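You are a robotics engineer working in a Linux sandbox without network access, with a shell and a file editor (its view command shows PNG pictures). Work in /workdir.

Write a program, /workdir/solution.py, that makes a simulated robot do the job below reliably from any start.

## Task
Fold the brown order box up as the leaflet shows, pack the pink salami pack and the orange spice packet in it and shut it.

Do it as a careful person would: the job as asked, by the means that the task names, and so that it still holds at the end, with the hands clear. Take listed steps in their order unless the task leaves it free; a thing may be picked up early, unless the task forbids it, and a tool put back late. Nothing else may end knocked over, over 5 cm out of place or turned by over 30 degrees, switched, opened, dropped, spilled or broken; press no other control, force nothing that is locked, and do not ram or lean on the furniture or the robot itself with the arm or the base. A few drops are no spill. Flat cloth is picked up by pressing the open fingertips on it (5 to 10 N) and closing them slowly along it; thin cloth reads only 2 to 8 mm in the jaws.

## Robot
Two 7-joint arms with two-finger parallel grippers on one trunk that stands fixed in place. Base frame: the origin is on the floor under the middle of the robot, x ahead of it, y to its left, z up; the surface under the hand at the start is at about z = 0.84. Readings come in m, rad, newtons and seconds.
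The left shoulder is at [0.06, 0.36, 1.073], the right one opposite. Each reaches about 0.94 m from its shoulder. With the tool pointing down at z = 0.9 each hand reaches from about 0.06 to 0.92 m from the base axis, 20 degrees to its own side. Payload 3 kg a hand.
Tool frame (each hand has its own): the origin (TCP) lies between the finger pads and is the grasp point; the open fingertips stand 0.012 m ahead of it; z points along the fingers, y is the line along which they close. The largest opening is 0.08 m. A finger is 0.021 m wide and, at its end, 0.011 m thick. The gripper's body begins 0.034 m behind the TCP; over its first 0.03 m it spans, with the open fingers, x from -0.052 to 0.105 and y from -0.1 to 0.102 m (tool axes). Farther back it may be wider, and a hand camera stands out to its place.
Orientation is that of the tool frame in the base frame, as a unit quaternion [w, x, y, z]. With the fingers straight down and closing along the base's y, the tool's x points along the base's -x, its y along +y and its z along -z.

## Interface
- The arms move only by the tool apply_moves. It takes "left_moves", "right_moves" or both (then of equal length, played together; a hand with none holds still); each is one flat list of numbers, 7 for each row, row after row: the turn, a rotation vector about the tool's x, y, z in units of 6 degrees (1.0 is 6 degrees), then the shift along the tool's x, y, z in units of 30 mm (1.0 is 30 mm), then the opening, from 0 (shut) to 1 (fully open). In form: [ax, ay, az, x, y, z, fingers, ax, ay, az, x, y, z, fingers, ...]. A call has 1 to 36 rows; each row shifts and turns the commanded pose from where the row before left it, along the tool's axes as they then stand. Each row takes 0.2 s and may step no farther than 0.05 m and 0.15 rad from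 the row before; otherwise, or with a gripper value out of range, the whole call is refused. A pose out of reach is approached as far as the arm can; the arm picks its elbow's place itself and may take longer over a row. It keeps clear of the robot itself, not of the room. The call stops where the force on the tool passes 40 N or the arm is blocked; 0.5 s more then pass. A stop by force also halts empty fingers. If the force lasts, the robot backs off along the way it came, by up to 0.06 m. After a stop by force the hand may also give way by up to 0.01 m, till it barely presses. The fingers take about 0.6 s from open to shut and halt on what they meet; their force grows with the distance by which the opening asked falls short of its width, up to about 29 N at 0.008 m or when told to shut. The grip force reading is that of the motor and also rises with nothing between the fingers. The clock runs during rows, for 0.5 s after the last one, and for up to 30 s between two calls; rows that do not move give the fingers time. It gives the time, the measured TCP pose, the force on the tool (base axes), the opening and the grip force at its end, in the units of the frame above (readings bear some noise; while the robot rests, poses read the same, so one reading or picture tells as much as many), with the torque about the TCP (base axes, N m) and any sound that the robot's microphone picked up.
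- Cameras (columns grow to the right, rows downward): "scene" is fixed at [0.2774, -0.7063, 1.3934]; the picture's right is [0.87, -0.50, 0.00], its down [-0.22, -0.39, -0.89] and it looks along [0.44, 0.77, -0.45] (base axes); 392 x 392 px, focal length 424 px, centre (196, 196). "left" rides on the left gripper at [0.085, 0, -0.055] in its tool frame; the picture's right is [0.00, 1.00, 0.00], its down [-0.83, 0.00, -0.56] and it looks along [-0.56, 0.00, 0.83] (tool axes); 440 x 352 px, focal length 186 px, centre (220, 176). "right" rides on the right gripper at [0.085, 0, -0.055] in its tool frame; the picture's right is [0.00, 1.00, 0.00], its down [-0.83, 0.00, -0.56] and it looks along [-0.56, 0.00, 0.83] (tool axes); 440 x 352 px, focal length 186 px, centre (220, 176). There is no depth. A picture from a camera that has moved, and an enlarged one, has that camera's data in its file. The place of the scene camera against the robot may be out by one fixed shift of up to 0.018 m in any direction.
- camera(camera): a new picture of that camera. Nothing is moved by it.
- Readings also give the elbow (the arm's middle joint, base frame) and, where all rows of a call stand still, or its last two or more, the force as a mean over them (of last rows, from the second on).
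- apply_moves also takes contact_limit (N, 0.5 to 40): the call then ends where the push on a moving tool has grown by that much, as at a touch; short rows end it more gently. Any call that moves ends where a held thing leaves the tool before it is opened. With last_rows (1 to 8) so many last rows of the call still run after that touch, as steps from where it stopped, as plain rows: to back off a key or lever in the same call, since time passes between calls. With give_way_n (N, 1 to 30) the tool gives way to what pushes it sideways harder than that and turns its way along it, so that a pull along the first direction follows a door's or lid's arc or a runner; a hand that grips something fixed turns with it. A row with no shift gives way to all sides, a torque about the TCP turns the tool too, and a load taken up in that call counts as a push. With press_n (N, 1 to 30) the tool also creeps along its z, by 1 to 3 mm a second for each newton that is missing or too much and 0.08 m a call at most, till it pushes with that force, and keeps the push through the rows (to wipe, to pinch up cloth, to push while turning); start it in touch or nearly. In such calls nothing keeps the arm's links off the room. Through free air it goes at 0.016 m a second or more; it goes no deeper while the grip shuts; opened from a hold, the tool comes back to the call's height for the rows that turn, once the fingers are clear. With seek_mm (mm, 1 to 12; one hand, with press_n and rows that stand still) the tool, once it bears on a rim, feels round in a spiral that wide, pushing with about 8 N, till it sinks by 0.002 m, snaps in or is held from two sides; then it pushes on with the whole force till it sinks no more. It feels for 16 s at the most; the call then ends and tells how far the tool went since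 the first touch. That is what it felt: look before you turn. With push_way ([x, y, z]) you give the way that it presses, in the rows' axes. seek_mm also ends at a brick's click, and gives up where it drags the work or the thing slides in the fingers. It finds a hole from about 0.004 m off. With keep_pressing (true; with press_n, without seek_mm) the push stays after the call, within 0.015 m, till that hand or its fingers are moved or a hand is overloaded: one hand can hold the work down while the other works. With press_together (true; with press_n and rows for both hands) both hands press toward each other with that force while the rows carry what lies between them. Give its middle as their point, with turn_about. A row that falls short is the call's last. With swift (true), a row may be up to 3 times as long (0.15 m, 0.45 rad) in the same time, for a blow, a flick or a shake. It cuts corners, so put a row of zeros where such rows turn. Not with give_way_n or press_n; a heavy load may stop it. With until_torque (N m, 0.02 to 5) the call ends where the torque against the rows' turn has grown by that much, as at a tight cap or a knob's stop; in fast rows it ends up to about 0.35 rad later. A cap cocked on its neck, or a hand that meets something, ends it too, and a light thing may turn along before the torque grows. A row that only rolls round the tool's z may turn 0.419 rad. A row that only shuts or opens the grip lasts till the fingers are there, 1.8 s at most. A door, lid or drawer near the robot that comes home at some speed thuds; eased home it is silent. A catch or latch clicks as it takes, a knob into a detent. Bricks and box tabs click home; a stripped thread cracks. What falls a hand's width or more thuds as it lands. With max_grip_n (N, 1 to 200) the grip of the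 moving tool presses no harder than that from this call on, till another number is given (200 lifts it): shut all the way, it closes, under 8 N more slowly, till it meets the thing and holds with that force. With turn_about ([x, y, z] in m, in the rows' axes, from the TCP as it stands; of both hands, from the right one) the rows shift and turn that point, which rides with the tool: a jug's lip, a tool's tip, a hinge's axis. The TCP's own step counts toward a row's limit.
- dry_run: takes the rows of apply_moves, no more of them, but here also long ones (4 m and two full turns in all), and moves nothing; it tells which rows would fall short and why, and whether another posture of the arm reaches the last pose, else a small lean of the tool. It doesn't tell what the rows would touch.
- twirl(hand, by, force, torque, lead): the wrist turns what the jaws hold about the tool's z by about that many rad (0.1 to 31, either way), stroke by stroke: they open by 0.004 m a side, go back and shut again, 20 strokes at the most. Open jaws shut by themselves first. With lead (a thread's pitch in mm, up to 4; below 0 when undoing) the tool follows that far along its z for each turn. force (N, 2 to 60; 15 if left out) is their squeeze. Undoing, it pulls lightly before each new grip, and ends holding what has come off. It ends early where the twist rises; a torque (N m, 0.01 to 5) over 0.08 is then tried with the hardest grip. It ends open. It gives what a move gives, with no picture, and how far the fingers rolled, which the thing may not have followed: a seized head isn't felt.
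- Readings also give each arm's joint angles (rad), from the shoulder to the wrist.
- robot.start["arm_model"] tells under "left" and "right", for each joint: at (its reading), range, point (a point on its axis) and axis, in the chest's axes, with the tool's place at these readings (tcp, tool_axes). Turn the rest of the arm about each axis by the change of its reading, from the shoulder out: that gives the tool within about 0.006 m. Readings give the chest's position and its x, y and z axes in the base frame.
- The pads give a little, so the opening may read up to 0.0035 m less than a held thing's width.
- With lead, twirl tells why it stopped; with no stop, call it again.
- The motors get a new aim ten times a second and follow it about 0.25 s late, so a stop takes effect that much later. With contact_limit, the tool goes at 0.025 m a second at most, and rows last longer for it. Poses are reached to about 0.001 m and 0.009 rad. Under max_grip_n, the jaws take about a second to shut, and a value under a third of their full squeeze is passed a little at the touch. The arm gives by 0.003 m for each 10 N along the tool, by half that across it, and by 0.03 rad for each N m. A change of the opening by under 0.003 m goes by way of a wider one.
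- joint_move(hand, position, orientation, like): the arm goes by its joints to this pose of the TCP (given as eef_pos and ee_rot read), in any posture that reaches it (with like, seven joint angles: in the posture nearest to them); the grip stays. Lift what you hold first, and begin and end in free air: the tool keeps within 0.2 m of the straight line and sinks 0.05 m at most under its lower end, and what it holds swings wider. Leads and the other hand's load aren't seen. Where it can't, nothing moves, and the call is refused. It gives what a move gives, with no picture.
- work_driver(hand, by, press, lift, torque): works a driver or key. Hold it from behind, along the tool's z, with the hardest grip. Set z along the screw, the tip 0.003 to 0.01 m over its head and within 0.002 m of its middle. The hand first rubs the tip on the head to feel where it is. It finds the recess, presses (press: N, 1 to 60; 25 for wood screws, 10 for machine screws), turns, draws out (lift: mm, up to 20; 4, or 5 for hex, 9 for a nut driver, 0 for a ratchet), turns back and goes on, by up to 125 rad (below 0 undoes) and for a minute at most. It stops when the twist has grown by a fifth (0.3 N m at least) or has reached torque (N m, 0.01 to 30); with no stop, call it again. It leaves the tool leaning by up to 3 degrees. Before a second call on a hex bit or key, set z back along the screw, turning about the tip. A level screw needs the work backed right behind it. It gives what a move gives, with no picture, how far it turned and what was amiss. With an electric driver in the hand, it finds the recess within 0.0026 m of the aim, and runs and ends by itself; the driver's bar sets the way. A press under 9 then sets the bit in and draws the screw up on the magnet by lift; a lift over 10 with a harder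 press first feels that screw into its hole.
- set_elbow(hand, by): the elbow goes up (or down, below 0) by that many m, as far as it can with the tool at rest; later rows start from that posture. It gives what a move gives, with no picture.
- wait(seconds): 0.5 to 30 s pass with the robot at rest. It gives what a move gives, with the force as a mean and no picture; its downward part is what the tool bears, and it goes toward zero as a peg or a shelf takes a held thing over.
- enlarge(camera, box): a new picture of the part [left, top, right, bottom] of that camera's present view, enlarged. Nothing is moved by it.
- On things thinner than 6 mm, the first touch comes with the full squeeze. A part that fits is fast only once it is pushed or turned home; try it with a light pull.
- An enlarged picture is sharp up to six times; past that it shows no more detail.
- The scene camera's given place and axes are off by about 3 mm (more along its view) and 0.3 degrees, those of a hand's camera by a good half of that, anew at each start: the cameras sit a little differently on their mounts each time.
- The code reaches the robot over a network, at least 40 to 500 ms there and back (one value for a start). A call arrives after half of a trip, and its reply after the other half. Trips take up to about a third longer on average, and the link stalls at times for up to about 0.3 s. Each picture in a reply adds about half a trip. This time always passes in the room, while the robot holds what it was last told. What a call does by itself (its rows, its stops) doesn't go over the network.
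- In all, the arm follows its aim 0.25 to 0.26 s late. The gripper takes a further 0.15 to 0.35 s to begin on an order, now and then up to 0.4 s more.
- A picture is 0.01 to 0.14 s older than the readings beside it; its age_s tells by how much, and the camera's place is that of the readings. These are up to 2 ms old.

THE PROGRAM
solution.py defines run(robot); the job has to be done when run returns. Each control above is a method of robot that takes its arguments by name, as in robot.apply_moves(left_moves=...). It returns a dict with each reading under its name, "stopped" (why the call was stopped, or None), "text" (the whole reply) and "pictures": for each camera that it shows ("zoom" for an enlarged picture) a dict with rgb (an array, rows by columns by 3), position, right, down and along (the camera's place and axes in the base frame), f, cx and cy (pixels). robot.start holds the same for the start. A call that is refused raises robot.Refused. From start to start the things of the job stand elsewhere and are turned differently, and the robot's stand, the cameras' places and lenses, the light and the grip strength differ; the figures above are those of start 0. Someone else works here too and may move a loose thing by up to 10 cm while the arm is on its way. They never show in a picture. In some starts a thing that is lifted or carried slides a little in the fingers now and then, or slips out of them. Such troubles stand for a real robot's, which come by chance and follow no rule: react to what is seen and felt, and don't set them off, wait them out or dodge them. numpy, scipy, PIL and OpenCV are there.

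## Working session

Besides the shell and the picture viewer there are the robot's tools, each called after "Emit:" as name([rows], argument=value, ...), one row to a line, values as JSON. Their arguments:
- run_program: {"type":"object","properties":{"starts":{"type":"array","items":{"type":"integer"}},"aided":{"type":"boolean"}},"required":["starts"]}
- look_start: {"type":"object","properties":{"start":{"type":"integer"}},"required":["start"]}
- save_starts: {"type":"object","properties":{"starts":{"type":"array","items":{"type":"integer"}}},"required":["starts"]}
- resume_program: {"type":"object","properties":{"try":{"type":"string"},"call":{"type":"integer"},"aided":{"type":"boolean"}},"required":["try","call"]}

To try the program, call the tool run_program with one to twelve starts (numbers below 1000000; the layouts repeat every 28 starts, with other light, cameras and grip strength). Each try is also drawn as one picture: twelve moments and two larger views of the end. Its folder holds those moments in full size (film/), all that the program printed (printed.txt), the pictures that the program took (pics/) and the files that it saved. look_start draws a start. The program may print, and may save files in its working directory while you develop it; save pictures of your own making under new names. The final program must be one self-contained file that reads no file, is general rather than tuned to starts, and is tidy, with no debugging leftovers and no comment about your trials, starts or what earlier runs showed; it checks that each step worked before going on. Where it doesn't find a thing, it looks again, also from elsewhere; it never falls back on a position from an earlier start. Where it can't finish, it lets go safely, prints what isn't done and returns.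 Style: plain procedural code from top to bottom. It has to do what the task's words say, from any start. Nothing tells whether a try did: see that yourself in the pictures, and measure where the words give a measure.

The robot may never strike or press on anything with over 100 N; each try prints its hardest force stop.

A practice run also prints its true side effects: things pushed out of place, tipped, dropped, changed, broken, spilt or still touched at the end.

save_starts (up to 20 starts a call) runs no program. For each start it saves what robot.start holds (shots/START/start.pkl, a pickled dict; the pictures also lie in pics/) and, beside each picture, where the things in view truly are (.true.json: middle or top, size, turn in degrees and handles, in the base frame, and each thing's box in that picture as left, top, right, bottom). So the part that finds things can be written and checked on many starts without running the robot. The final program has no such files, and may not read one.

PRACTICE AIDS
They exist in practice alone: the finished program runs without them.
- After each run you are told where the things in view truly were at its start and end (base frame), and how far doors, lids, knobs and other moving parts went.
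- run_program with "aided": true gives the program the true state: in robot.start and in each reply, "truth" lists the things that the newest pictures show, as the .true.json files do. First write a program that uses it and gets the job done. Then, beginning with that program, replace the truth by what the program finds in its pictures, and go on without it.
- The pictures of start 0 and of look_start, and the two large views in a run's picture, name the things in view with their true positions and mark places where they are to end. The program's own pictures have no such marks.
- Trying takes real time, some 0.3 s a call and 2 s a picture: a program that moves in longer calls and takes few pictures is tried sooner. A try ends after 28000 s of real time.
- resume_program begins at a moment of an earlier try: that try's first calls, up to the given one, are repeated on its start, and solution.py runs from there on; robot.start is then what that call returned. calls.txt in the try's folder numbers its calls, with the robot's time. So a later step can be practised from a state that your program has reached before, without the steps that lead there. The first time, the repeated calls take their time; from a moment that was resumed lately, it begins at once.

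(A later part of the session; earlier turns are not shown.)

```bash
cd /workdir; cat dev/p1_model.py dev/p2_vision.py
```

```text
"""Fold the order box, pack the salami and the spice packet in it, and shut it.

Lengths are in mm, angles in degrees, forces in N. The box frame has its origin on the counter
under the middle of the box's base; u runs to the right, v toward the lid and z up. A hand pose
is (place, axes, opening) in the robot's base frame.
"""
import cv2
import numpy as np
from scipy.spatial.transform import Rotation

LEFT, RIGHT = -1, 1
BOTH = (LEFT, RIGHT)
NAME = {LEFT: 'left', RIGHT: 'right'}
SHOULDER = {LEFT: np.array([60., 360.]), RIGHT: np.array([60., -360.])}
CAMERA_PLACE = np.array([85., 0., -55.])
UP = np.array([0., 0., 1.])
CARD = 3.0
PACKETS = {'salami pack': (110, 48), 'spice packet': (85, 46)}
PACKET_TOP = 21
BLANK_MIDDLE, BLANK_RADIUS = np.array([0., 50.]), 120.     # of the flat blank's friction on the counter
PUSH_POINTS = [(np.array([side * u, v]), np.array([side * du, dv])) for side in BOTH for u, v, du, dv in (
    (40, 251, 0, -1), (72, 215, -1, 0), (128, 160, -1, 0), (108, 179, -0.33, -0.94), (127.5, -72, -1, 0),
    (65, -107.5, 0, 1), (216, -24, -1, 0), (216, 24, -1, 0), (198, 42, 0, -1), (198, -42, 0, 1),
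    (160, 44, 0, -1), (160, -44, 0, 1))]

state = {}      # the box's place and crease angles, and the errors of the cameras' mounts
scene = {}      # the counter, the tray and the leaflet
reading = {}    # the robot's newest readings
aim = {}        # the pose that each hand was last told to take
sounds = []     # all that the microphone has heard
done = set()    # the parts of the job that have been checked


class Failed(Exception):
    """A step did not have the effect that it should."""


def require(condition, trouble):
    if not condition:
        raise Failed(trouble)


# ---------------------------------------------------------------- geometry

def cos(angle):
    return np.cos(np.radians(angle))


def sin(angle):
    return np.sin(np.radians(angle))


def bearing(vector):
    return np.degrees(np.arctan2(vector[1], vector[0]))


def turned(spin):
    """The rotation matrix of a rotation vector."""
    return cv2.Rodrigues(np.radians(np.array(spin, float)))[0]


def rot_x(angle):
    return turned([angle, 0, 0])


def rot_y(angle):
    return turned([0, angle, 0])


def rot_z(angle):
    return turned([0, 0, angle])


def spin_between(axes, other_axes):
    return Rotation.from_matrix(axes.T @ other_axes).as_rotvec(degrees=True)


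def tool(azimuth, lean=0):
    """Tool axes with the fingers down and the camera toward `azimuth`, leaning toward the camera."""
    return rot_z(azimuth) @ np.diag([1., -1., -1.]) @ rot_y(-lean)


def box_origin():
    return np.array([state['x'], state['y'], scene['height']])


def to_box(point):
    return (point - box_origin()) @ rot_z(state['yaw'])


def put(point, axes, opening=0, spot=(0, 0, 12)):
    """The pose that brings `spot` of the tool (the fingertips) to `point` of the box frame."""
    frame = rot_z(state['yaw'])
    return box_origin() + frame @ point - frame @ axes @ spot, frame @ axes, opening


def backed_off(pose, distance, rise=0):
    place, axes, opening = pose
    return place - distance * axes[:, 2] + rise * UP, axes, opening


def shifted(hand, shift):
    """The hand's present aim, shifted along the box's axes."""
    place, axes, opening = aim[hand]
    return place + rot_z(state['yaw']) @ shift, axes, opening


# ---------------------------------------------------------------- the box

def mirrored(half):
    return half + [(-u, v) for u, v in half[::-1]]


def make_panels():
    """For each panel of the blank: its parent, a point and the axis of its crease, and its outline."""
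    ear = [(85, 49.5), (124, 49.5), (127.5, 53), (127.5, 88.5), (102, 103.5), (85, 104.5)]
    wing = [(77, 109), (90, 112), (100, 117), (110, 125), (120, 136), (128, 147), (128, 172), (77, 190)]
    tuck = [(72, 197), (72, 229), (70.3, 237.4), (65.6, 244.6), (58.4, 249.3), (50, 251)]
    inner = [(156.1, 44), (216, 41.5), (216, 10), (219, 9), (219, -9), (216, -10), (216, -41.5), (156.1, -44)]
    panels = {
        'base': (None, (0, 0), (0, 0), mirrored([(88.3, -46.4), (88.3, 46.4)])),
        'front wall': ('base', (0, -46.4), (-1, 0), mirrored([(85, -46.4), (85, -107.5), (12, -107.5), (7, -100)])),
        'back wall': ('base', (0, 46.4), (1, 0), mirrored([(85, 46.4), (85, 107.3)])),
        'lid': ('back wall', (0, 107.3), (1, 0), mirrored([(77, 107.3), (77, 197)])),
        'tuck': ('lid', (0, 197), (1, 0), mirrored(tuck))}
    for side in BOTH:
        for name, parent, crease, outline in (
                ('front ear', 'front wall', 84.9, [(u, -v) for u, v in ear]),
                ('back ear', 'back wall', 84.9, ear),
                ('wing', 'lid', 77, wing),
                ('outer wall', 'base', 88.3, [(88.3, 48), (149.3, 48), (149.3, -48), (88.3, -48)]),
                ('wall top', ('outer wall', side), 149.3, [(149.3, 48), (156.1, 44), (156.1, -44), (149.3, -48)]),
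                ('inner wall', ('wall top', side), 156.1, inner)):
            panels[name, side] = (parent, (side * crease, 0), (0, -side), [(side * u, v) for u, v in outline])
    return panels


def make_rim():
    """Points along all panels' outlines: their panel's number, their place and the outline's direction."""
    numbers, places, directions = [], [], []
    for number, (_, _, _, outline) in enumerate(PANELS.values()):
        corners = np.c_[outline, np.zeros(len(outline))]
        for start, end in zip(corners, np.roll(corners, -1, 0)):
            length = np.linalg.norm(end - start)
            for along in np.arange(2.5, length - 2, 4):
                numbers.append(number)
                places.append(start + (end - start) * along / length)
                directions.append((end - start) / length)
    return np.array(numbers), np.array(places), np.array(directions)


PANELS = make_panels()
CREASES = [name for name in PANELS if name != 'base']
RIM_PANEL, RIM_PLACE, RIM_DIRECTION = make_rim()


def panel_frames(guess):
    """For each panel the rotation and the shift that take points of the flat blank into the base frame."""
    frames = {'base': (rot_z(guess['yaw']), np.array([guess['x'], guess['y'], scene['height']]))}
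    for name in CREASES:
        parent, crease, axis, _ = PANELS[name]
        axes, origin = frames[parent]
        fold = turned(guess[name] * np.array([*axis, 0]))
        pivot = np.array([*crease, CARD / 2])
        frames[name] = (axes @ fold, origin + axes @ (pivot - fold @ pivot))
    return frames


def card_point(name, u, v):
    """Where a point of a panel now is, in the box frame."""
    axes, origin = panel_frames(state)[name]
    return to_box(origin + axes @ [u, v, CARD / 2])


def lid_hinge(back_wall):
    return np.array([0, 46.4 + 61 * cos(back_wall), 1.5 + 61 * sin(back_wall)])


# ---------------------------------------------------------------- pictures

def colour_shares(rgb):
    """The shares of red, green and blue in each pixel, with the picture's colour cast taken out."""
    pixels = cv2.GaussianBlur(rgb.astype(np.float32), (0, 0), 0.6) + 2
    shares = pixels / pixels.sum(2, keepdims=True)
    grey = np.full(3, 1 / 3)
    for limit in (0.07, 0.03):
        grey = np.median(shares[np.abs(shares - grey).max(2) < limit], axis=0)
    pixels /= 3 * grey.astype(np.float32)
    return pixels, pixels / pixels.sum(2, keepdims=True)


def make_view(picture, hand):
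    """A picture with its camera's data, and its masks of the card and of the two packets."""
    pixels, shares = colour_shares(picture['rgb'])
    red, green, blue = np.moveaxis(shares, 2, 0)
    warmth = red - blue
    hue = (green - blue) / np.maximum(warmth, 1e-3)
    return {'hand': hand, 'place': np.array(picture['position']) * 1000,
            'axes': np.array([picture['right'], picture['down'], picture['along']]).T,
            'focal': picture['f'], 'centre': np.array([picture['cx'], picture['cy']]) - 0.5,
            'brightness': pixels.mean(2), 'tint': pixels[..., 0] - pixels[..., 2],
            'card': ((warmth > 0.085) & (warmth < 0.36) & (hue > 0.3) & (hue < 0.85)).astype(np.uint8),
            'salami pack': ((red - green > 0.09) & (hue < 0.15)).astype(np.uint8),
            'spice packet': ((warmth > 0.36) & (hue > 0.2) & (hue < 0.7)).astype(np.uint8)}


def camera_frame(view, guess):
    error = [guess['mount', view['hand'], k] for k in range(6)]
    return view['place'] + view['axes'] @ error[:3], view['axes'] @ turned(error[3:])


def project(view, points, guess):
    place, axes = camera_frame(view, guess)
    local = (points - place) @ axes
    return view['centre'] + view['focal'] * local[..., :2] / np.maximum(local[..., 2:], 20)


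def unproject(view, pixels, height):
    """The places of pixels on the level plane `height` above the counter."""
    place, axes = camera_frame(view, state)
    rays = np.c_[(pixels - view['centre']) / view['focal'], np.ones(len(pixels))] @ axes.T
    return place + rays * (scene['height'] + height - place[2]) / np.minimum(rays[:, 2:], -0.05)


def sample(image, pixels):
    pixels = pixels.astype(np.float32)
    return cv2.remap(image, pixels[..., 0], pixels[..., 1], cv2.INTER_LINEAR, borderMode=cv2.BORDER_REPLICATE)


def blobs(mask, least=30):
    """The pixels of each patch of a mask, the largest patch first."""
    count, labels, stats, _ = cv2.connectedComponentsWithStats(mask)
    order = sorted(range(1, count), key=lambda k: -stats[k, cv2.CC_STAT_AREA])
    return [np.argwhere(labels == k)[:, ::-1] for k in order if stats[k, cv2.CC_STAT_AREA] >= least]


def silhouette(view, guess):
    """The mask that the box would give in a view."""
    mask = np.zeros_like(view['card'])
    for name, (axes, origin) in panel_frames(guess).items():
        outline = PANELS[name][3]
        for face in (0, CARD):
            corners = project(view, np.c_[outline, np.full(len(outline), face)] @ axes.T + origin, guess)
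            cv2.fillPoly(mask, [np.round(corners * 8).astype(np.int32)], 1, shift=3)
    return mask


def mismatch(views, guess):
    """The pixels in which the pictures differ from the guessed box, as a share of the box's."""
    masks = [silhouette(view, guess) for view in views]
    wrong = sum(np.count_nonzero(mask != view['card']) for mask, view in zip(masks, views))
    return wrong / max(1, sum(np.count_nonzero(view['card']) for view in views))


def covered(views):
    """The share of the box's silhouette in which the pictures do show card."""
    masks = [silhouette(view, state) for view in views]
    shown = sum(np.count_nonzero(mask & view['card']) for mask, view in zip(masks, views))
    return shown / max(1, sum(np.count_nonzero(mask) for mask in masks))


def rim_points(guess, chosen, places):
    axes, origins = (np.array(part)[RIM_PANEL[chosen]] for part in zip(*panel_frames(guess).values()))
    return np.einsum('nij,nj->ni', axes, places) + origins


def match_edges(view, reach):
    """Pair points on the silhouette's border with the card's nearest edge in the picture."""
    chosen = np.tile(np.arange(len(RIM_PANEL)), 2)
    lower, upper, ahead = (project(view, rim_points(state, chosen, RIM_PLACE[chosen] + step), state)
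                           for step in (0, CARD * UP, RIM_DIRECTION[chosen]))
    normal = (ahead - lower)[:, ::-1] * [1, -1] * np.repeat([[1], [-1]], len(RIM_PANEL), 0)
    normal /= np.linalg.norm(normal, axis=1, keepdims=True) + 1e-9
    on_top = np.sum((upper - lower) * normal, axis=1) > 0
    pixel = np.where(on_top[:, None], upper, lower)
    places = RIM_PLACE[chosen] + np.outer(on_top, CARD * UP)

    beyond = pixel[:, None] + normal[:, None] * np.array([[2], [3.5], [5]])
    in_sight = np.all((pixel > 4) & (pixel < np.array(view['card'].shape[::-1]) - 5), axis=1)
    border = in_sight & ~sample(silhouette(view, state), beyond).any(1)

    steps = np.arange(-reach - 2, reach + 2.1, 0.5)
    card = sample(view['card'], pixel[:, None] + normal[:, None] * steps[:, None]) > 0
    ends = card[:, 1:-4] & card[:, 2:-3] & ~card[:, 3:-2] & ~card[:, 5:]
    offset = steps[2:-3][np.argmin(np.where(ends, np.abs(steps[2:-3]), np.inf), axis=1)]

    steps = np.arange(-2.5, 2.6, 0.5)
    tint = sample(view['tint'], pixel[:, None] + normal[:, None] * (offset[:, None] + steps)[..., None])
    fall = np.maximum(-np.diff(tint), 0) ** 2 + 1e-9
    offset = offset + fall @ (steps[1:] - 0.25) / fall.sum(1)
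    keep = border & ends.any(1)
    return chosen[keep], places[keep], normal[keep], (pixel + normal * offset[:, None])[keep]


def edge_errors(views, matches, guess):
    return np.concatenate([
        np.sum((project(view, rim_points(guess, chosen, places), guess) - seen) * normal, axis=1) + guess['blur']
        for view, (chosen, places, normal, seen) in zip(views, matches)])


def fit_edges(views, spreads, reaches=(16, 12, 8, 5, 4, 3, 2, 2)):
    """Move the entries of the state that `spreads` names till the box's outline lies on the edges seen."""
    keys, spread = list(spreads), np.array(list(spreads.values()), float)
    start = np.array([state[key] for key in keys])
    for reach in reaches:
        matches = [match_edges(view, reach) for view in views]
        errors = edge_errors(views, matches, state)
        require(len(errors) > 40, 'the box is not in sight')
        slopes = np.array([edge_errors(views, matches, {**state, key: state[key] + 0.05}) - errors
                           for key in keys]).T / 0.05
        now = np.array([state[key] for key in keys])
        change = np.zeros(len(keys))
        for _ in range(4):
            weighted = slopes.T / (1 + ((errors + slopes @ change) / (0.25 * reach)) ** 2) ** 2
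            change = np.linalg.solve(weighted @ slopes + np.diag(spread ** -2),
                                     (start - now) * spread ** -2 - weighted @ errors)
        state.update(zip(keys, now + change))


def search_place(views, turns):
    """Find the box anew, wherever the largest patch of card is."""
    patches = blobs(views[0]['card'], 500)
    require(patches, 'the box is not in sight')
    middle = unproject(views[0], patches[0], 10).mean(0)
    guesses = [dict(state)]
    for turn in turns:
        guess = {**state, 'x': middle[0], 'y': middle[1], 'yaw': state['yaw'] + turn}
        for _ in range(3):
            pixels = np.argwhere(silhouette(views[0], guess))[:, ::-1]
            if len(pixels):
                shift = middle - unproject(views[0], pixels, 10).mean(0)
                guess.update(x=guess['x'] + shift[0], y=guess['y'] + shift[1])
        guesses.append(guess)
    state.update(min(guesses, key=lambda guess: mismatch(views, guess)))


def fit_box(views, expected):
    """Measure the box's place and folds; `expected` holds the angles that the last step should have left."""
    before = {name: state[name] for name in expected}
    state.update(expected)
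    if covered(views) < 0.75:
        search_place(views, range(-30, 31, 6))
    for name, angle in expected.items():
        angles = np.arange(min(angle, before[name]) - 12, max(angle, before[name]) + 13, 4)
        state[name] = min(angles, key=lambda a: mismatch(views, {**state, name: a}) + 5e-5 * abs(a - angle))
    loose = [name for name in CREASES if state[name] != 0 and name not in done]
    fit_edges(views, {'x': 20, 'y': 20, 'yaw': 10, **dict.fromkeys(loose, 4)})
    require(covered(views) > 0.6, 'the box does not look as it should')


def find_packet(view, name, length, width):
    """The middle of a packet's top and the bearing of its long side, or None."""
    mask = cv2.morphologyEx(view[name], cv2.MORPH_CLOSE, np.ones((5, 5), np.uint8))
    for pixels in blobs(mask):
        points = unproject(view, pixels, PACKET_TOP)[:, :2].astype(np.float32)
        middle, sides, angle = cv2.minAreaRect(points)
        if abs(max(sides) - length) < 14 and abs(min(sides) - width) < 14:
            return np.array(middle), angle + 90 * (sides[1] > sides[0])
    return None


def find_counter_edge(view):
    """The counter's bearing, and its front edge's distance along that, from a view straight over it."""
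    eye = camera_frame(view, state)[0]
    across, along = np.meshgrid(np.arange(-300, 40, 2.), np.arange(-240, 241, 8.))
    best = (0, 0, 0)
    for angle in np.arange(-60, 60.1, 0.5):
        points = np.dstack([across, along, 0 * along]) @ rot_z(angle).T + [eye[0], eye[1], scene['height']]
        light = np.log(sample(view['brightness'], project(view, points, state)))
        floor = np.minimum.reduce([light[:, 21 - k:-3 - k] for k in (0, 5, 10, 15, 20)])
        step = np.clip(floor - light[:, 24:], 0, 0.6).mean(0)
        best = max(best, (step.max(), angle, (eye @ rot_z(angle))[0] + across[0, 22 + step.argmax()] + 1))
    require(best[0] > 0.25, "the counter's edge is not in sight")
    return best[1:]
```

```bash
cd /workdir; cat dev/p3_motion.py
```

```text
# ---------------------------------------------------------------- moving the hands

def note(reply):
    """Keep a reply's readings and sounds."""
    for hand in BOTH:
        name = NAME[hand]
        if name + '_eef_pos' in reply:
            w, x, y, z = reply[name + '_ee_rot']
            reading[hand] = {'place': np.array(reply[name + '_eef_pos']) * 1000,
                             'axes': Rotation.from_quat([x, y, z, w]).as_matrix(),
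                             'opening': reply[name + '_gripper_width'] * 1000,
                             'force': np.array(reply.get(name + '_mean force', reply[name + '_ft_force']))}
    sounds.extend(line for line in reply['text'].split('\n') if line.startswith('heard'))
    return reply


def resync(hand):
    """Take the hand's aim from its readings; under load the arm stands short of its aim."""
    now = reading[hand]
    give = now['force'] * [0.15, 0.15, 0.4] if np.linalg.norm(now['force']) > 3 else 0
    aim[hand] = (now['place'] - give, now['axes'], aim[hand][2])


def move(robot, hand, *poses, step=30, swing=7, slack=12, **options):
    """Take a hand through poses, in straight rows of at most `step` mm and `swing` degrees."""
    rows = []
    for place, axes, opening in poses:
        start, start_axes, _ = aim[hand]
        spin = spin_between(start_axes, axes)
        count = int(np.ceil(max(1, np.linalg.norm(place - start) / step, np.linalg.norm(spin) / swing)))
        for k in range(count):
            shift = (place - start) / count @ start_axes @ turned(spin * k / count)
            rows.append([*spin / count / 6, *shift / 30, opening / 80])
        aim[hand] = (place, axes, opening)
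    for first in range(0, len(rows), 36):
        numbers = [float(number) for row in rows[first:first + 36] for number in row]
        reply = note(robot.apply_moves(**{NAME[hand] + '_moves': numbers}, **options))
        if reply['stopped']:
            break
    miss = np.linalg.norm(reading[hand]['place'] - aim[hand][0])
    short = 'out of reach' in reply['text']
    if reply['stopped'] or short:
        resync(hand)
    elif 'press_n' in options:
        axes = aim[hand][1]
        resync(hand)
        aim[hand] = (aim[hand][0], axes, aim[hand][2])
    require(not reply['stopped'], f"the {NAME[hand]} hand was stopped: {reply['stopped']}")
    require(not short or miss < slack, f'the {NAME[hand]} hand cannot reach its place')


def move_exactly(robot, hand, pose):
    """Go to a nearby pose in free air, and take out what the arm misses it by."""
    for _ in range(3):
        move(robot, hand, pose, step=15)
        if abs(reading[hand]['place'][2] - pose[0][2]) < 0.4:
            break
        resync(hand)


def swing_to(robot, hand, pose, posture):
    """Go to a pose by the joints, in the arm's posture that is nearest to the given one."""
    x, y, z, w = Rotation.from_matrix(pose[1]).as_quat().tolist()
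    note(robot.joint_move(hand=NAME[hand], position=(pose[0] / 1000).tolist(), orientation=[w, x, y, z], like=posture))
    resync(hand)


def grip(robot, hand, opening, **options):
    move(robot, hand, (*aim[hand][:2], opening), **options)


def push(robot, hand, force, way, *poses, **options):
    """Run through poses, or stand, while pushing steadily along `way` of the box frame."""
    way = (rot_z(state['yaw']) @ way @ aim[hand][1]).tolist()
    move(robot, hand, *(poses or [aim[hand]] * 8), press_n=force, push_way=way, **options)


def push_till_felt(robot, hand, force, way, **options):
    for _ in range(3):
        push(robot, hand, force, way, **options)
        if -reading[hand]['force'] @ rot_z(state['yaw']) @ way > 0.6 * force:
            return
    raise Failed(f'the {NAME[hand]} hand did not meet the card')


def bear_down(robot, hand, force):
    """Press down, and keep pressing while the other hand works."""
    push_till_felt(robot, hand, force, -UP, keep_pressing=True)


def ease_off(robot, hand):
    resync(hand)
    move(robot, hand, (reading[hand]['place'], *aim[hand][1:]))


def pinch(robot, hand, what):
    grip(robot, hand, 0, max_grip_n=200)
    require(0.8 < reading[hand]['opening'] < 6, f'the {NAME[hand]} hand did not get hold of the {what}')


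def carry(robot, hand, goal):
    """Slide the box, which the hand holds, to a goal (x, y, yaw) on the counter."""
    place, axes, opening = aim[hand]
    point, axes = to_box(place), rot_z(-state['yaw']) @ axes
    state.update(zip(('x', 'y', 'yaw'), goal))
    move(robot, hand, put(point, axes, opening, (0, 0, 0)), step=10, swing=3.5)


# ---------------------------------------------------------------- looking

def view_pose(target, azimuth, distance, height):
    """The pose whose camera has `target` in the clear part of its picture, from that side and height."""
    eye = target + [distance * cos(azimuth), distance * sin(azimuth), height]
    axes = tool(azimuth, bearing([height, distance]) - 20)
    return eye - axes @ CAMERA_PLACE, axes, 80


def take_view(robot, hand, pose=None):
    if pose is not None:
        resync(hand)
        move(robot, hand, pose, step=45, swing=8, slack=150)
    return make_view(note(robot.camera(camera=NAME[hand]))['pictures'][NAME[hand]], hand)


def watch_pose(hand):
    """Where a hand waits, high on its own side of the box, with the whole box in sight."""
    return view_pose(put([0, 20, 60], np.eye(3), spot=(0, 0, 0))[0], state['yaw'] + 90 - 90 * hand, 280, 320)


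def withdraw(robot, hand):
    resync(hand)
    move(robot, hand, watch_pose(hand), step=45, swing=8, slack=150)


def look(robot, hands, expected=None):
    """Withdraw the given hands and measure the box with their cameras."""
    fit_box([take_view(robot, hand, watch_pose(hand)) for hand in hands], expected or {})


def blank_middle():
    return put([0, BLANK_MIDDLE[1], 0], np.eye(3), spot=(0, 0, 0))[0]


def look_at_blank(robot):
    fit_box([take_view(robot, LEFT, view_pose(blank_middle(), 180 + scene['bearing'], 150, 380))], {})


def find_blank(robot):
    """Find the flat blank: from where the hands stand, else from above several places."""
    tries = [(LEFT, None), (RIGHT, None)]
    tries += [(LEFT, view_pose(np.array([x, y, scene['height']]), 180, 150, 400))
              for x, y in ((650, 250), (650, 0), (600, 500), (350, 650))]
    for hand, pose in tries:
        try:
            views = [take_view(robot, hand, pose)]
            search_place(views, range(-180, 180, 8))
            fit_edges(views, {'x': 30, 'y': 30, 'yaw': 10})
            if covered(views) > 0.85:
                return
        except Failed:
            continue
    raise Failed('the flat box was not found')


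def search_packet(robot, name):
    """Find a packet from above: where it was last seen, else about the right of the box."""
    places = [scene[name]] if name in scene else []
    places += [box_origin()[:2] + rot_z(scene['bearing'])[:2, :2] @ shift
               for shift in ((0, -380), (0, -520), (0, -220), (0, -80))]
    for place in places:
        view = take_view(robot, RIGHT, view_pose(np.array([*place, scene['height']]), 200, 60, 320))
        found = find_packet(view, name, *PACKETS[name])
        if found:
            scene[name] = found[0]
            return view, found
    raise Failed(f'the {name} was not found')


def survey(robot):
    """Find the blank, the packets on their tray, the leaflet and the counter's edge and height."""
    find_blank(robot)
    middle = blank_middle()
    view = take_view(robot, LEFT, view_pose(middle - [70, 0, 0], 100, 120, 330))
    scene['bearing'], scene['edge'] = find_counter_edge(view)
    frame = rot_z(scene['bearing'])

    for name, size in PACKETS.items():
        found = find_packet(take_view(robot, RIGHT), name, *size)
        scene[name] = found[0] if found else search_packet(robot, name)[1][0]
    tray = np.mean([scene[name] for name in PACKETS], axis=0)
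    scene['tray'] = tray @ frame[:2, :2]

    # The leaflet stands behind the tray, and is known by its brown drawings.
    view = take_view(robot, RIGHT, view_pose(np.array([*tray, scene['height']]) + frame @ [90, 30, 0], 180, 170, 330))
    box_mask = cv2.dilate(silhouette(view, state), np.ones((11, 11), np.uint8))
    drawings = [unproject(view, pixels, 0) @ frame for pixels in blobs(view['card'] & ~box_mask, 150)]
    low = [p for p in drawings if 230 < p[:, 0].min() - scene['edge'] < 340 and p[:, 1].max() < scene['tray'][1] + 330]
    leftmost = max(low, key=lambda p: p[:, 1].max(), default=None)
    scene['leaflet'] = (np.array([leftmost[:, 0].min() - 35, leftmost[:, 1].max() + 25]) if low
                        else np.array([scene['edge'] + 240, scene['tray'][1] + 300]))

    look_at_blank(robot)
    axes = rot_z(-state['yaw']) @ tool(180)
    move(robot, LEFT, put([-30, 0, 60], axes), put([-30, 0, 15], axes), step=45)
    push_till_felt(robot, LEFT, 6, -UP)
    scene['height'] = reading[LEFT]['place'][2] - 12 - CARD
    move(robot, LEFT, shifted(LEFT, [0, 0, 40]))


def calibrate(robot):
    """Measure how the cameras sit on the hands, from views of the flat blank from several sides."""
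    views = []
    for hand, azimuths in ((RIGHT, (200, 255, 310)), (LEFT, (225, 160, 95))):
        for azimuth in azimuths:
            distance = 150 if hand == LEFT else 230
            views.append(take_view(robot, hand, view_pose(blank_middle(), azimuth + scene['bearing'], distance, 330)))
        withdraw(robot, hand)
    mounts = {('mount', hand, k): 2.5 if k < 3 else 0.3 for hand in BOTH for k in range(6)}
    fit_edges(views, {'x': 20, 'y': 20, 'yaw': 10, 'blur': 1, **mounts})
    require(covered(views) > 0.8, 'the flat box does not look as it should')
```

```bash
cd /workdir; cat dev/p4_steps.py
```

```text
# ---------------------------------------------------------------- laying the blank ready

def counter_goal(inward, along, yaw):
    """The (x, y, yaw) of a place given from the counter's edge."""
    x, y, _ = rot_z(scene['bearing']) @ [scene['edge'] + inward, along, 0]
    return x, y, yaw + scene['bearing']


def work_line(tray_room):
    """How far along the counter the box is worked on: clear of tray and leaflet, within both arms' reach."""
    shoulder = SHOULDER[RIGHT] @ rot_z(scene['bearing'])[:2, :2]
    within_reach = shoulder[1] + np.sqrt(max(0, 745 ** 2 - (scene['edge'] + 70 - shoulder[0]) ** 2))
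    return max(scene['tray'][1] + tray_room, scene['leaflet'][1] + 40, within_reach)


def work_place(tray_room):
    return counter_goal(np.clip(578 - scene['edge'], 58, 80), work_line(tray_room), -90)


def crowding(points):
    """How far the worst of some points on the counter comes into the room of the tray or the leaflet."""
    points = points @ rot_z(scene['bearing'])[:2, :2]
    tray = 125 - np.linalg.norm(points - scene['tray'], axis=1)
    leaflet = np.minimum(points[:, 0] - scene['leaflet'][0], scene['leaflet'][1] - points[:, 1]) + 10
    return max(0, tray.max(), leaflet.max())


def slid(place, edge, way, distance):
    """Where the flat blank gets from `place` when a finger pushes at a point of its edge."""
    lever = edge - BLANK_MIDDLE
    moment = lever[0] * way[1] - lever[1] * way[0]
    travel = distance / (1 + (moment / BLANK_RADIUS) ** 2)
    turn = np.degrees(travel * moment / BLANK_RADIUS ** 2)
    before, between, after = (rot_z(place[2] + turn * share)[:2, :2] for share in (0, 0.5, 1))
    return (*(place[:2] + before @ BLANK_MIDDLE + between @ way * travel - after @ BLANK_MIDDLE), place[2] + turn)


def on_blank(place, points):
    return np.array(place[:2]) + points @ rot_z(place[2])[:2, :2].T


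def choose_push(place, goal):
    """The push (edge point, way, distance) that brings the blank nearest to its goal, or None."""
    def danger(place):
        inward = on_blank(place, BLANK_MIDDLE) @ rot_z(scene['bearing'])[:2, 0] - scene['edge']
        return crowding(on_blank(place, RIM_PLACE[::4, :2])) + max(0, 60 - inward)

    def cost(place):
        shift = on_blank(place, BLANK_MIDDLE) - on_blank(goal, BLANK_MIDDLE)
        return shift @ shift + 1.5 * (BLANK_RADIUS * np.radians(place[2] - goal[2])) ** 2 + 20 * danger(place) ** 2

    best, least = None, 0.9 * cost(place)
    for edge, way in PUSH_POINTS:
        for distance in (0, 6, 12, 20, 30, 45, 60, 80, 100, 125, 150):
            after = slid(place, edge, way, distance)
            finger = on_blank(after, edge - 25 * way)
            if (np.linalg.norm(finger - SHOULDER[LEFT]) > 790 or crowding(finger[None]) > 0
                    or abs(after[2] - place[2]) > 35 or danger(after) > danger(place) + 1):
                break
            if cost(after) < least:
                best, least = (edge, way, distance), cost(after)
    return best


def push_blank(robot, place, edge, way, distance):
    def finger(travel, gap, height):
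        now = slid(place, edge, way, travel)
        normal = rot_z(now[2])[:2, :2] @ way
        point = on_blank(now, edge) - normal * (gap + 9 * abs(normal[0]) + 11 * abs(normal[1]))
        return np.array([*point, scene['height'] + height + 12]), tool(180), 0

    move(robot, LEFT, finger(0, 11, 40), step=45)
    move(robot, LEFT, finger(0, 11, 6))
    move_exactly(robot, LEFT, finger(0, 11, 1))
    move(robot, LEFT, *[finger(travel, 0, 1) for travel in np.linspace(0, distance, distance // 12 + 2)],
         finger(distance, 0, 1), finger(distance, 6, 1), finger(distance, 8, 40))
    state.update(zip(('x', 'y', 'yaw'), slid(place, edge, way, distance)))


def lay_blank_ready(robot):
    """Push the blank by its edges to where both hands reach what they need of it."""
    goal = counter_goal(62, work_line(320), -52)
    state['yaw'] = (state['yaw'] - goal[2] + 180) % 360 - 180 + goal[2]
    for _ in range(16):
        look_at_blank(robot)
        place = (state['x'], state['y'], state['yaw'])
        off, askew = np.hypot(place[0] - goal[0], place[1] - goal[1]), abs(place[2] - goal[2])
        chosen = choose_push(place, goal)
        if (off < 12 and askew < 5) or not chosen:
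            break
        push_blank(robot, place, *chosen)
    require(off < 35 and askew < 12, 'the flat box could not be laid ready')


# ---------------------------------------------------------------- back and front wall

def hold_base(robot, u):
    axes = tool(-90, 25)
    move(robot, RIGHT, put([u, 0, 30], axes, 0, (9, 0, 12)), put([u, 0, 7], axes, 0, (9, 0, 12)), step=20)
    bear_down(robot, RIGHT, 24)


def lift_edge(robot, hand, force, way, arc, axis, stages):
    """Lift a flat flap by pushing against its edge while rising along `arc`, a function of the angle."""
    push_till_felt(robot, hand, force, way)
    for first, last in zip(stages, stages[1:]):
        angles = np.linspace(first, last, int((last - first) / 2.3) + 2)[1:]
        push(robot, hand, force, turned((first + 5) * np.array(axis)) @ way,
             *[shifted(hand, arc(angle) - arc(first)) for angle in angles])


def lift_lid_end(robot):
    """Bend the back wall up a little, so that a finger gets under the far end of the lid."""
    edge, way = np.array([-100, 181.8, 0]), np.array([0.33, -0.944, 0])

    def arc(angle):
        return np.array([0, 135.4 * cos(angle), 135.4 * sin(angle)])

    def finger(point):
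        return put(point, tool(199), 0, (0, -11, 12))

    move(robot, LEFT, finger(edge - 10 * way + 60 * UP), finger(edge - 10 * way + 6 * UP), step=40)
    move_exactly(robot, LEFT, finger(edge - 10 * way + 0.7 * UP))
    lift_edge(robot, LEFT, 8, way, arc, (1, 0, 0), (0, 14, 42))
    low = edge + arc(12) - arc(0)
    move(robot, LEFT, *[shifted(LEFT, arc(angle) - arc(42) - (42 - angle) / 7 * way) for angle in np.linspace(38.5, 14, 8)],
         finger(low - 7 * way), finger(low - 13 * way), finger(low - 30 * way + 50 * UP))


def tuck_pinch_pose(back_wall, lid, tuck, opening=0, rise=0):
    """The fingers on the end of the tuck, in line with it, for these angles of the three creases."""
    point = (lid_hinge(back_wall) + rot_x(back_wall + lid) @ [-45, 89.7, 0]
             + rot_x(back_wall + lid + tuck) @ [0, 45, 0] + rise * UP)
    return put(point, rot_x(back_wall + lid + tuck - 90) @ tool(180), opening, (0, 0, 0))


def fold_back_wall(robot):
    """Raise the back wall with the lid on it, and fold it far over so that it stays up."""
    def scoop(angle, radius=204, opening=80):
        point = [-45, 46.4 + radius * cos(angle), radius * sin(angle)]
        return put(point, rot_x(-20) @ tool(180), opening, (0, opening / 2, 0))

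    move(robot, RIGHT, put([60, -20, 120], tool(-90, 25)), step=45)
    hold_base(robot, -30)
    if card_point('tuck', 0, 251)[2] < 25:
        look(robot, [LEFT])
        lift_lid_end(robot)
        look(robot, [LEFT], {'back wall': 12})
        require(card_point('tuck', 0, 251)[2] > 22, 'the lid did not come up off the counter')
    move(robot, RIGHT, put([-30, 0, 30], tool(-90, 25), 0, (9, 0, 12)))
    hold_base(robot, 60)

    now = bearing(card_point('tuck', 0, 251)[1:] - [46.4, 0])
    move(robot, LEFT, scoop(now + 13, 250), scoop(now, 222), step=40)
    move(robot, LEFT, scoop(now - 7.5, 212), step=15)
    move(robot, LEFT, *[scoop(angle, 204, np.interp(angle, (50, 75), (80, 24))) for angle in np.arange(now - 7.5, 85, 3.3)])
    move(robot, LEFT, scoop(88, 195, 24), step=12)
    move(robot, LEFT, tuck_pinch_pose(90, 12, 4, 24), step=12)
    state.update({'back wall': 90, 'lid': 3, 'tuck': 1})
    pinch(robot, LEFT, 'tuck')
    move(robot, RIGHT, shifted(RIGHT, [0, -10, 20]), shifted(RIGHT, [90, -40, 55]), shifted(RIGHT, [200, -80, 130]), step=40)

    for first, last, lid, tuck in ((90, 110, 12, 10), (110, 130, 10, 6), (130, 148, 5, 0), (148, 120, 3, 0), (120, 81, 3, 0)):
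        angles = np.linspace(first, last, abs(last - first) // 5 + 2)[1:]
        move(robot, LEFT, *[tuck_pinch_pose(angle, lid, tuck, rise=1) for angle in angles], step=48, swing=8)
    done.add('back wall folded')
    drag_to_edge(robot)


def drag_to_edge(robot):
    """Drag the blank by its tuck till the front wall sticks out over the counter's edge, and let go."""
    carry(robot, LEFT, counter_goal(53, work_line(340) + 5, -90))
    grip(robot, LEFT, 56)
    move(robot, LEFT, backed_off(aim[LEFT], 50))
    look(robot, BOTH, {'back wall': 66})


def overhang():
    """How far the front wall's crease, at the right hand's place, lies in from the counter's edge."""
    return (put([62, -46.4, 0], np.eye(3), spot=(0, 0, 0))[0] @ rot_z(scene['bearing']))[0] - scene['edge']


def raise_back_wall(robot):
    if 'back wall folded' not in done:
        fold_back_wall(robot)
    for _ in range(2):
        if -20 < overhang() < 22 and abs(state['yaw'] + 90 - scene['bearing']) < 12:
            break
        pose = tuck_pinch_pose(state['back wall'], state['lid'], state['tuck'], 50)
        move(robot, LEFT, backed_off(pose, 50, 30), backed_off(pose, 40), pose)
        pinch(robot, LEFT, 'tuck')
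        move(robot, LEFT, tuck_pinch_pose(81, 3, 0, rise=1), step=12)
        drag_to_edge(robot)
    require(state['back wall'] > 50, 'the back wall does not stay up')
    require(-20 < overhang() < 22, "the front wall does not stick out over the counter's edge")


def front_pinch_pose(side, angle, lean, opening=0, u=56, rise=0):
    """The fingers on the front wall's upper edge, near one of its ends."""
    point = [side * u, -46.4 - 50 * cos(angle), 1.5 + 50 * sin(angle) + rise]
    return put(point, rot_x(90 - angle) @ tool(90 - 90 * side, lean), opening, (0, 0, 0))


def turn_up_front_wall(robot):
    """Pinch the front wall where it sticks out, turn it up, and slide the blank back onto the counter."""
    def wall(angle, opening=0, rise=0):
        return front_pinch_pose(RIGHT, angle, 0, opening, 62, rise)

    grip(robot, RIGHT, 40)
    swing_to(robot, RIGHT, backed_off(wall(0, 40), 45, 120), [0.91, 0.74, 0.26, 2.08, -2.06, 1.57, 1.19])
    move(robot, RIGHT, backed_off(wall(0, 40), 45), step=40)
    move(robot, RIGHT, wall(0, 40), step=15)
    pinch(robot, RIGHT, 'front wall')
    state['front wall'] = 48
    move(robot, RIGHT, *[wall(angle) for angle in np.linspace(0, 104, 19)[1:]], wall(96), wall(88), wall(88, rise=0.5))
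    carry(robot, RIGHT, work_place(340))
    move(robot, RIGHT, *[wall(angle) for angle in (80, 72, 64, 58)])
    grip(robot, RIGHT, 40)
    move(robot, RIGHT, backed_off(aim[RIGHT], 40), backed_off(aim[RIGHT], 40, 60))
    look(robot, BOTH, {'front wall': 48})


def fold_front_wall(robot):
    """Raise the front wall, and push it far over so that it stays upright."""
    def finger(angle, radius=50, gap=0):
        point = [35, -46.4 - gap, 1.5] + rot_x(-angle) @ [0, -radius, -1.5]
        return put(point, tool(-90), 0, (-9, 0, 12))

    if state['front wall'] < 25:
        turn_up_front_wall(robot)
        require(state['front wall'] > 25, 'the front wall did not come up')
    holder = tool(180, 25)
    move(robot, LEFT, put([-145, 0, 90], holder, 64), put([-145, 0, 30], holder, 64), step=40)
    move(robot, LEFT, put([-145, 0, 7], holder, 64, (9, 0, 12)), step=20)
    bear_down(robot, LEFT, 26)

    now = state['front wall'] + 4
    move(robot, RIGHT, finger(80, 110, 50), finger(now, 50, 20), step=40)
    for first, last in ((now, 130), (130, 150), (150, 166), (166, 130), (130, 80)):
        move(robot, RIGHT, *[finger(angle) for angle in np.linspace(first, last, int(abs(last - first) / 5) + 3)])
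    move(robot, RIGHT, finger(75, 50, 10), shifted(RIGHT, [80, -20, 70]))
    ease_off(robot, LEFT)
    move(robot, LEFT, shifted(LEFT, [-20, 0, 80]))
    look(robot, BOTH, {'front wall': 84, ('front ear', LEFT): -9, ('front ear', RIGHT): -9})
    require(state['front wall'] > 77, 'the front wall does not stay upright')


# ---------------------------------------------------------------- the side walls

def hold_front_wall(robot, hand, goal=None):
    """Pinch the front wall, slide the box to `goal` if one is given, and hold it down."""
    pose = front_pinch_pose(hand, state['front wall'], 28, 32)
    move(robot, hand, backed_off(pose, 60, 60), backed_off(pose, 45), step=40)
    move(robot, hand, pose, step=15)
    pinch(robot, hand, 'front wall')
    move(robot, hand, front_pinch_pose(hand, 88, 28, rise=0.5))
    state['front wall'] = 88
    if goal:
        carry(robot, hand, goal)
    bear_down(robot, hand, 12)


def release(robot, hand, opening):
    ease_off(robot, hand)
    grip(robot, hand, opening)
    move(robot, hand, backed_off(aim[hand], 60))


def fold_back_ear(robot, side):
    """Push the ear in by its outer corner, then stroke it against the back wall."""
    wall = state['back wall']
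    pushed_wall, leans, height = (max(76, wall), (28, 28, 25, 18, 15), 46) if side == RIGHT else (88, (20, 20, 14, 8, 8), 41)

    def corner(ear, wall, yaw, lean, gap):
        point = [0, 46.4, 1.5] + rot_x(wall) @ [side * (84.9 + 42.6 * cos(ear)), 42, 42.6 * sin(ear)]
        return put(point, tool(-90 + side * yaw, lean), 80, (3, side * (54 + gap), 4))

    def stroke(u, gap):
        point = [side * u, 44.9 + height * cos(wall) / sin(wall) - gap, height]
        return put(point, tool(-90, leans[4]), 64, (-9, side * 46, 12))

    start = corner(0, wall, 45, leans[0], 10)
    move(robot, side, backed_off(start, 70, 30), backed_off(start, 40), step=40)
    move(robot, side, start, step=15)
    move(robot, side, corner(0, wall, 45, leans[0], -2), corner(12, pushed_wall, 42, leans[1], -2),
         corner(30, pushed_wall, 25, leans[2], -2), corner(55, (pushed_wall + wall) / 2, 5, leans[3], 0), step=6, swing=4.5)
    move(robot, side, stroke(92, 14), stroke(75, 11), stroke(60, 10), step=8)
    move(robot, side, stroke(92, 10), step=6)
    move(robot, side, stroke(105, 10), backed_off(stroke(105, 10), 60), step=20)


def fold_front_ear(robot, side):
    """Push the ear in from the front, then stroke it against the front wall."""
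    def finger(u, v, z=36):
        return put([side * u, v, z], tool(-90), 48, (9, side * 38, 12))

    move(robot, side, finger(102, -80, 100), finger(102, -80))
    move(robot, side, finger(102, -37), finger(102, -37), finger(62, -37), step=8)
    move(robot, side, finger(92, -37), step=7)
    move(robot, side, finger(110, -37), finger(130, -31, 70))


def lift_side(robot, side):
    """Bend the end of the side strip up, so that a finger gets under it."""
    def arc(angle):
        return np.array([side * 64 * cos(angle), 0, 64 * sin(angle) + min(9, 0.45 * angle)])

    def finger(z):
        return put([side * 224, -24, z], tool(-90), 0, (0, side * 11, 12))

    move(robot, side, finger(60), step=40)
    move(robot, side, finger(6))
    move_exactly(robot, side, finger(1.2))
    lift_edge(robot, side, 6, np.array([-side, 0, 0]), arc, (0, -side, 0), (0, 12, 28, 45))
    move(robot, side, *[shifted(side, arc(angle) - arc(45)) for angle in (38, 30, 22)])
    move(robot, side, shifted(side, [side * 15, 0, 0]))


def raise_side(robot, side):
    """Scoop the side strip up against the ears, and bend its end over them."""
    def finger(u, z, opening=80):
        return put([side * u, -22, z], rot_y(side * 20) @ tool(-90), opening, (0, -side * opening / 2, 12))

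    move(robot, side, finger(232, 60), finger(230, 7), finger(214, 7), step=20)
    angles = np.arange(10, 91, 4)
    move(robot, side, *[finger(84.3 + radius * cos(angle), radius * sin(angle) - 11, np.interp(angle, (40, 90), (80, 40)))
                        for angle, radius in zip(angles, np.interp(angles, (8, 30), (128, 123)))])
    move(robot, side, *[finger(88 + 48 * cos(angle), 63 + 48 * sin(angle), 40) for angle in range(100, 171, 10)])
    move(robot, side, finger(52, 92, 40), finger(100, 102, 40), finger(160, 100, 40), step=12)


def wall_pose(side, z, opening, lean=0):
    """The fingers astride a side wall."""
    return put([side * 85, -12, z], tool(-90, lean), opening)


def roll_side(robot, side, lean):
    """Roll the inner wall down over the ears with one finger, and squeeze the double wall together."""
    def finger(u, z, opening=64):
        return put([side * u, -12, z], tool(-90, lean), opening, (0, side * opening / 2, 12))

    move(robot, side, finger(190, 135), finger(190, 94), step=40)
    move(robot, side, finger(150, 94), finger(110, 97), finger(75, 92), finger(63, 78), finger(61, 60),
         finger(61, 60, 48), finger(61, 58, 32), finger(61, 52, 32), step=8)
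    move(robot, side, finger(62, 40, 30), finger(64, 28, 28), finger(68, 26, 24), step=6)
    move(robot, side, wall_pose(side, 26, 0, lean), step=2, max_grip_n=200)
    grip(robot, side, 0)
    state.update({('outer wall', side): 90, ('wall top', side): 70, ('inner wall', side): 110})
    require(7 < reading[side]['opening'] < 16, 'the inner wall did not roll in')


def behind_tuck_pose(angle, radius=203, gap=0):
    """The left hand's far finger behind the end of the upright lid."""
    point = [-45, 46.4 + radius * cos(angle) + gap, 1.5 + radius * sin(angle)]
    return put(point, tool(180, 20), 48, (0, 24, 0))


def stand_back_wall(robot):
    now = bearing(card_point('tuck', 0, 251)[1:] - [46.4, 1.5])
    move(robot, LEFT, behind_tuck_pose(now + 18, 260), behind_tuck_pose(now, 240), behind_tuck_pose(now, 204, 22), step=40)
    move(robot, LEFT, *[behind_tuck_pose(angle) for angle in np.linspace(now, 93, 18)])
    state['back wall'] = 84


def click_home(robot, side, heard_before):
    """Slide the lightly closed fingers down the double wall till its tab clicks into the base."""
    move(robot, side, *[aim[side]] * 4, max_grip_n=5)
    for force in (12, 20, 30, 30):
        if not any('click' in sound for sound in sounds[heard_before:]):
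            push(robot, side, force, -UP)
    require(any('click' in sound for sound in sounds[heard_before:]), "the side wall's tab did not click home")
    locked = [(name, side) for name in ('front ear', 'back ear', 'outer wall', 'wall top', 'inner wall')]
    state.update(dict.fromkeys(locked, 90))
    done.update(locked)


def hold_side_wall(robot, side):
    """Press a side wall fully home with the palm, and hold the box by it."""
    move(robot, side, wall_pose(side, 30, 24), step=15)
    move(robot, side, wall_pose(side, 21, 24), step=5)
    push_till_felt(robot, side, 25, -UP)
    grip(robot, side, 0, max_grip_n=200)
    bear_down(robot, side, 16)


def build_side(robot, side):
    """Fold one side: the ears in, the outer wall up, the inner wall over and home. The hand stays on it."""
    if ('inner wall', side) in done:
        return
    hold_front_wall(robot, -side, work_place(240) if side == LEFT else None)
    look(robot, [side])
    if state['outer wall', side] < 20:
        if state['back ear', side] < 58:
            fold_back_ear(robot, side)
        if state['front ear', side] < 65:
            fold_front_ear(robot, side)
        look(robot, [side], {'back wall': state['back wall'] - 8 * (side == RIGHT), ('back ear', side): 72, ('front ear', side): 85})
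        require(state['back ear', side] > 55 and state['front ear', side] > 60, 'the ears do not stay folded in')
        lift_side(robot, side)
        raise_side(robot, side)
        look(robot, [side], {('outer wall', side): 46, ('wall top', side): 33})
        require(state['outer wall', side] > 20, 'the side wall did not come up')
    heard_before = len(sounds)
    roll_side(robot, side, 10 if side == RIGHT else 0)
    if side == RIGHT:
        release(robot, LEFT, 48)
        look(robot, [LEFT])
        stand_back_wall(robot)
    click_home(robot, side, heard_before)
    if side == RIGHT:
        move(robot, LEFT, behind_tuck_pose(86), behind_tuck_pose(79), step=12)
    ease_off(robot, side)
    grip(robot, side, 24)
    hold_side_wall(robot, side)


def open_lid_wide(robot):
    """Bend the lid back out of the way, with the left hand astride the tuck."""
    def finger(angle):
        radius = np.interp(angle, (20, 75), (100, 125))
        return put([-45, 52 + radius * cos(angle), 64 + radius * sin(angle)], tool(180, 20), 48, (0, -24, 12))

    move(robot, LEFT, finger(95), step=10)
    for first, last in ((95, 50), (50, -8), (-8, 60)):
        move(robot, LEFT, *[finger(angle) for angle in np.linspace(first, last, 17)[1:]])
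    move(robot, LEFT, shifted(LEFT, [-150, -60, 40]))


def build_right_side(robot):
    build_side(robot, RIGHT)
    open_lid_wide(robot)
    release(robot, RIGHT, 30)
    look(robot, BOTH, {'lid': -45})
    require(state['lid'] < -25, 'the lid does not stay open')


def build_left_side(robot):
    build_side(robot, LEFT)
    release(robot, RIGHT, 32)
```

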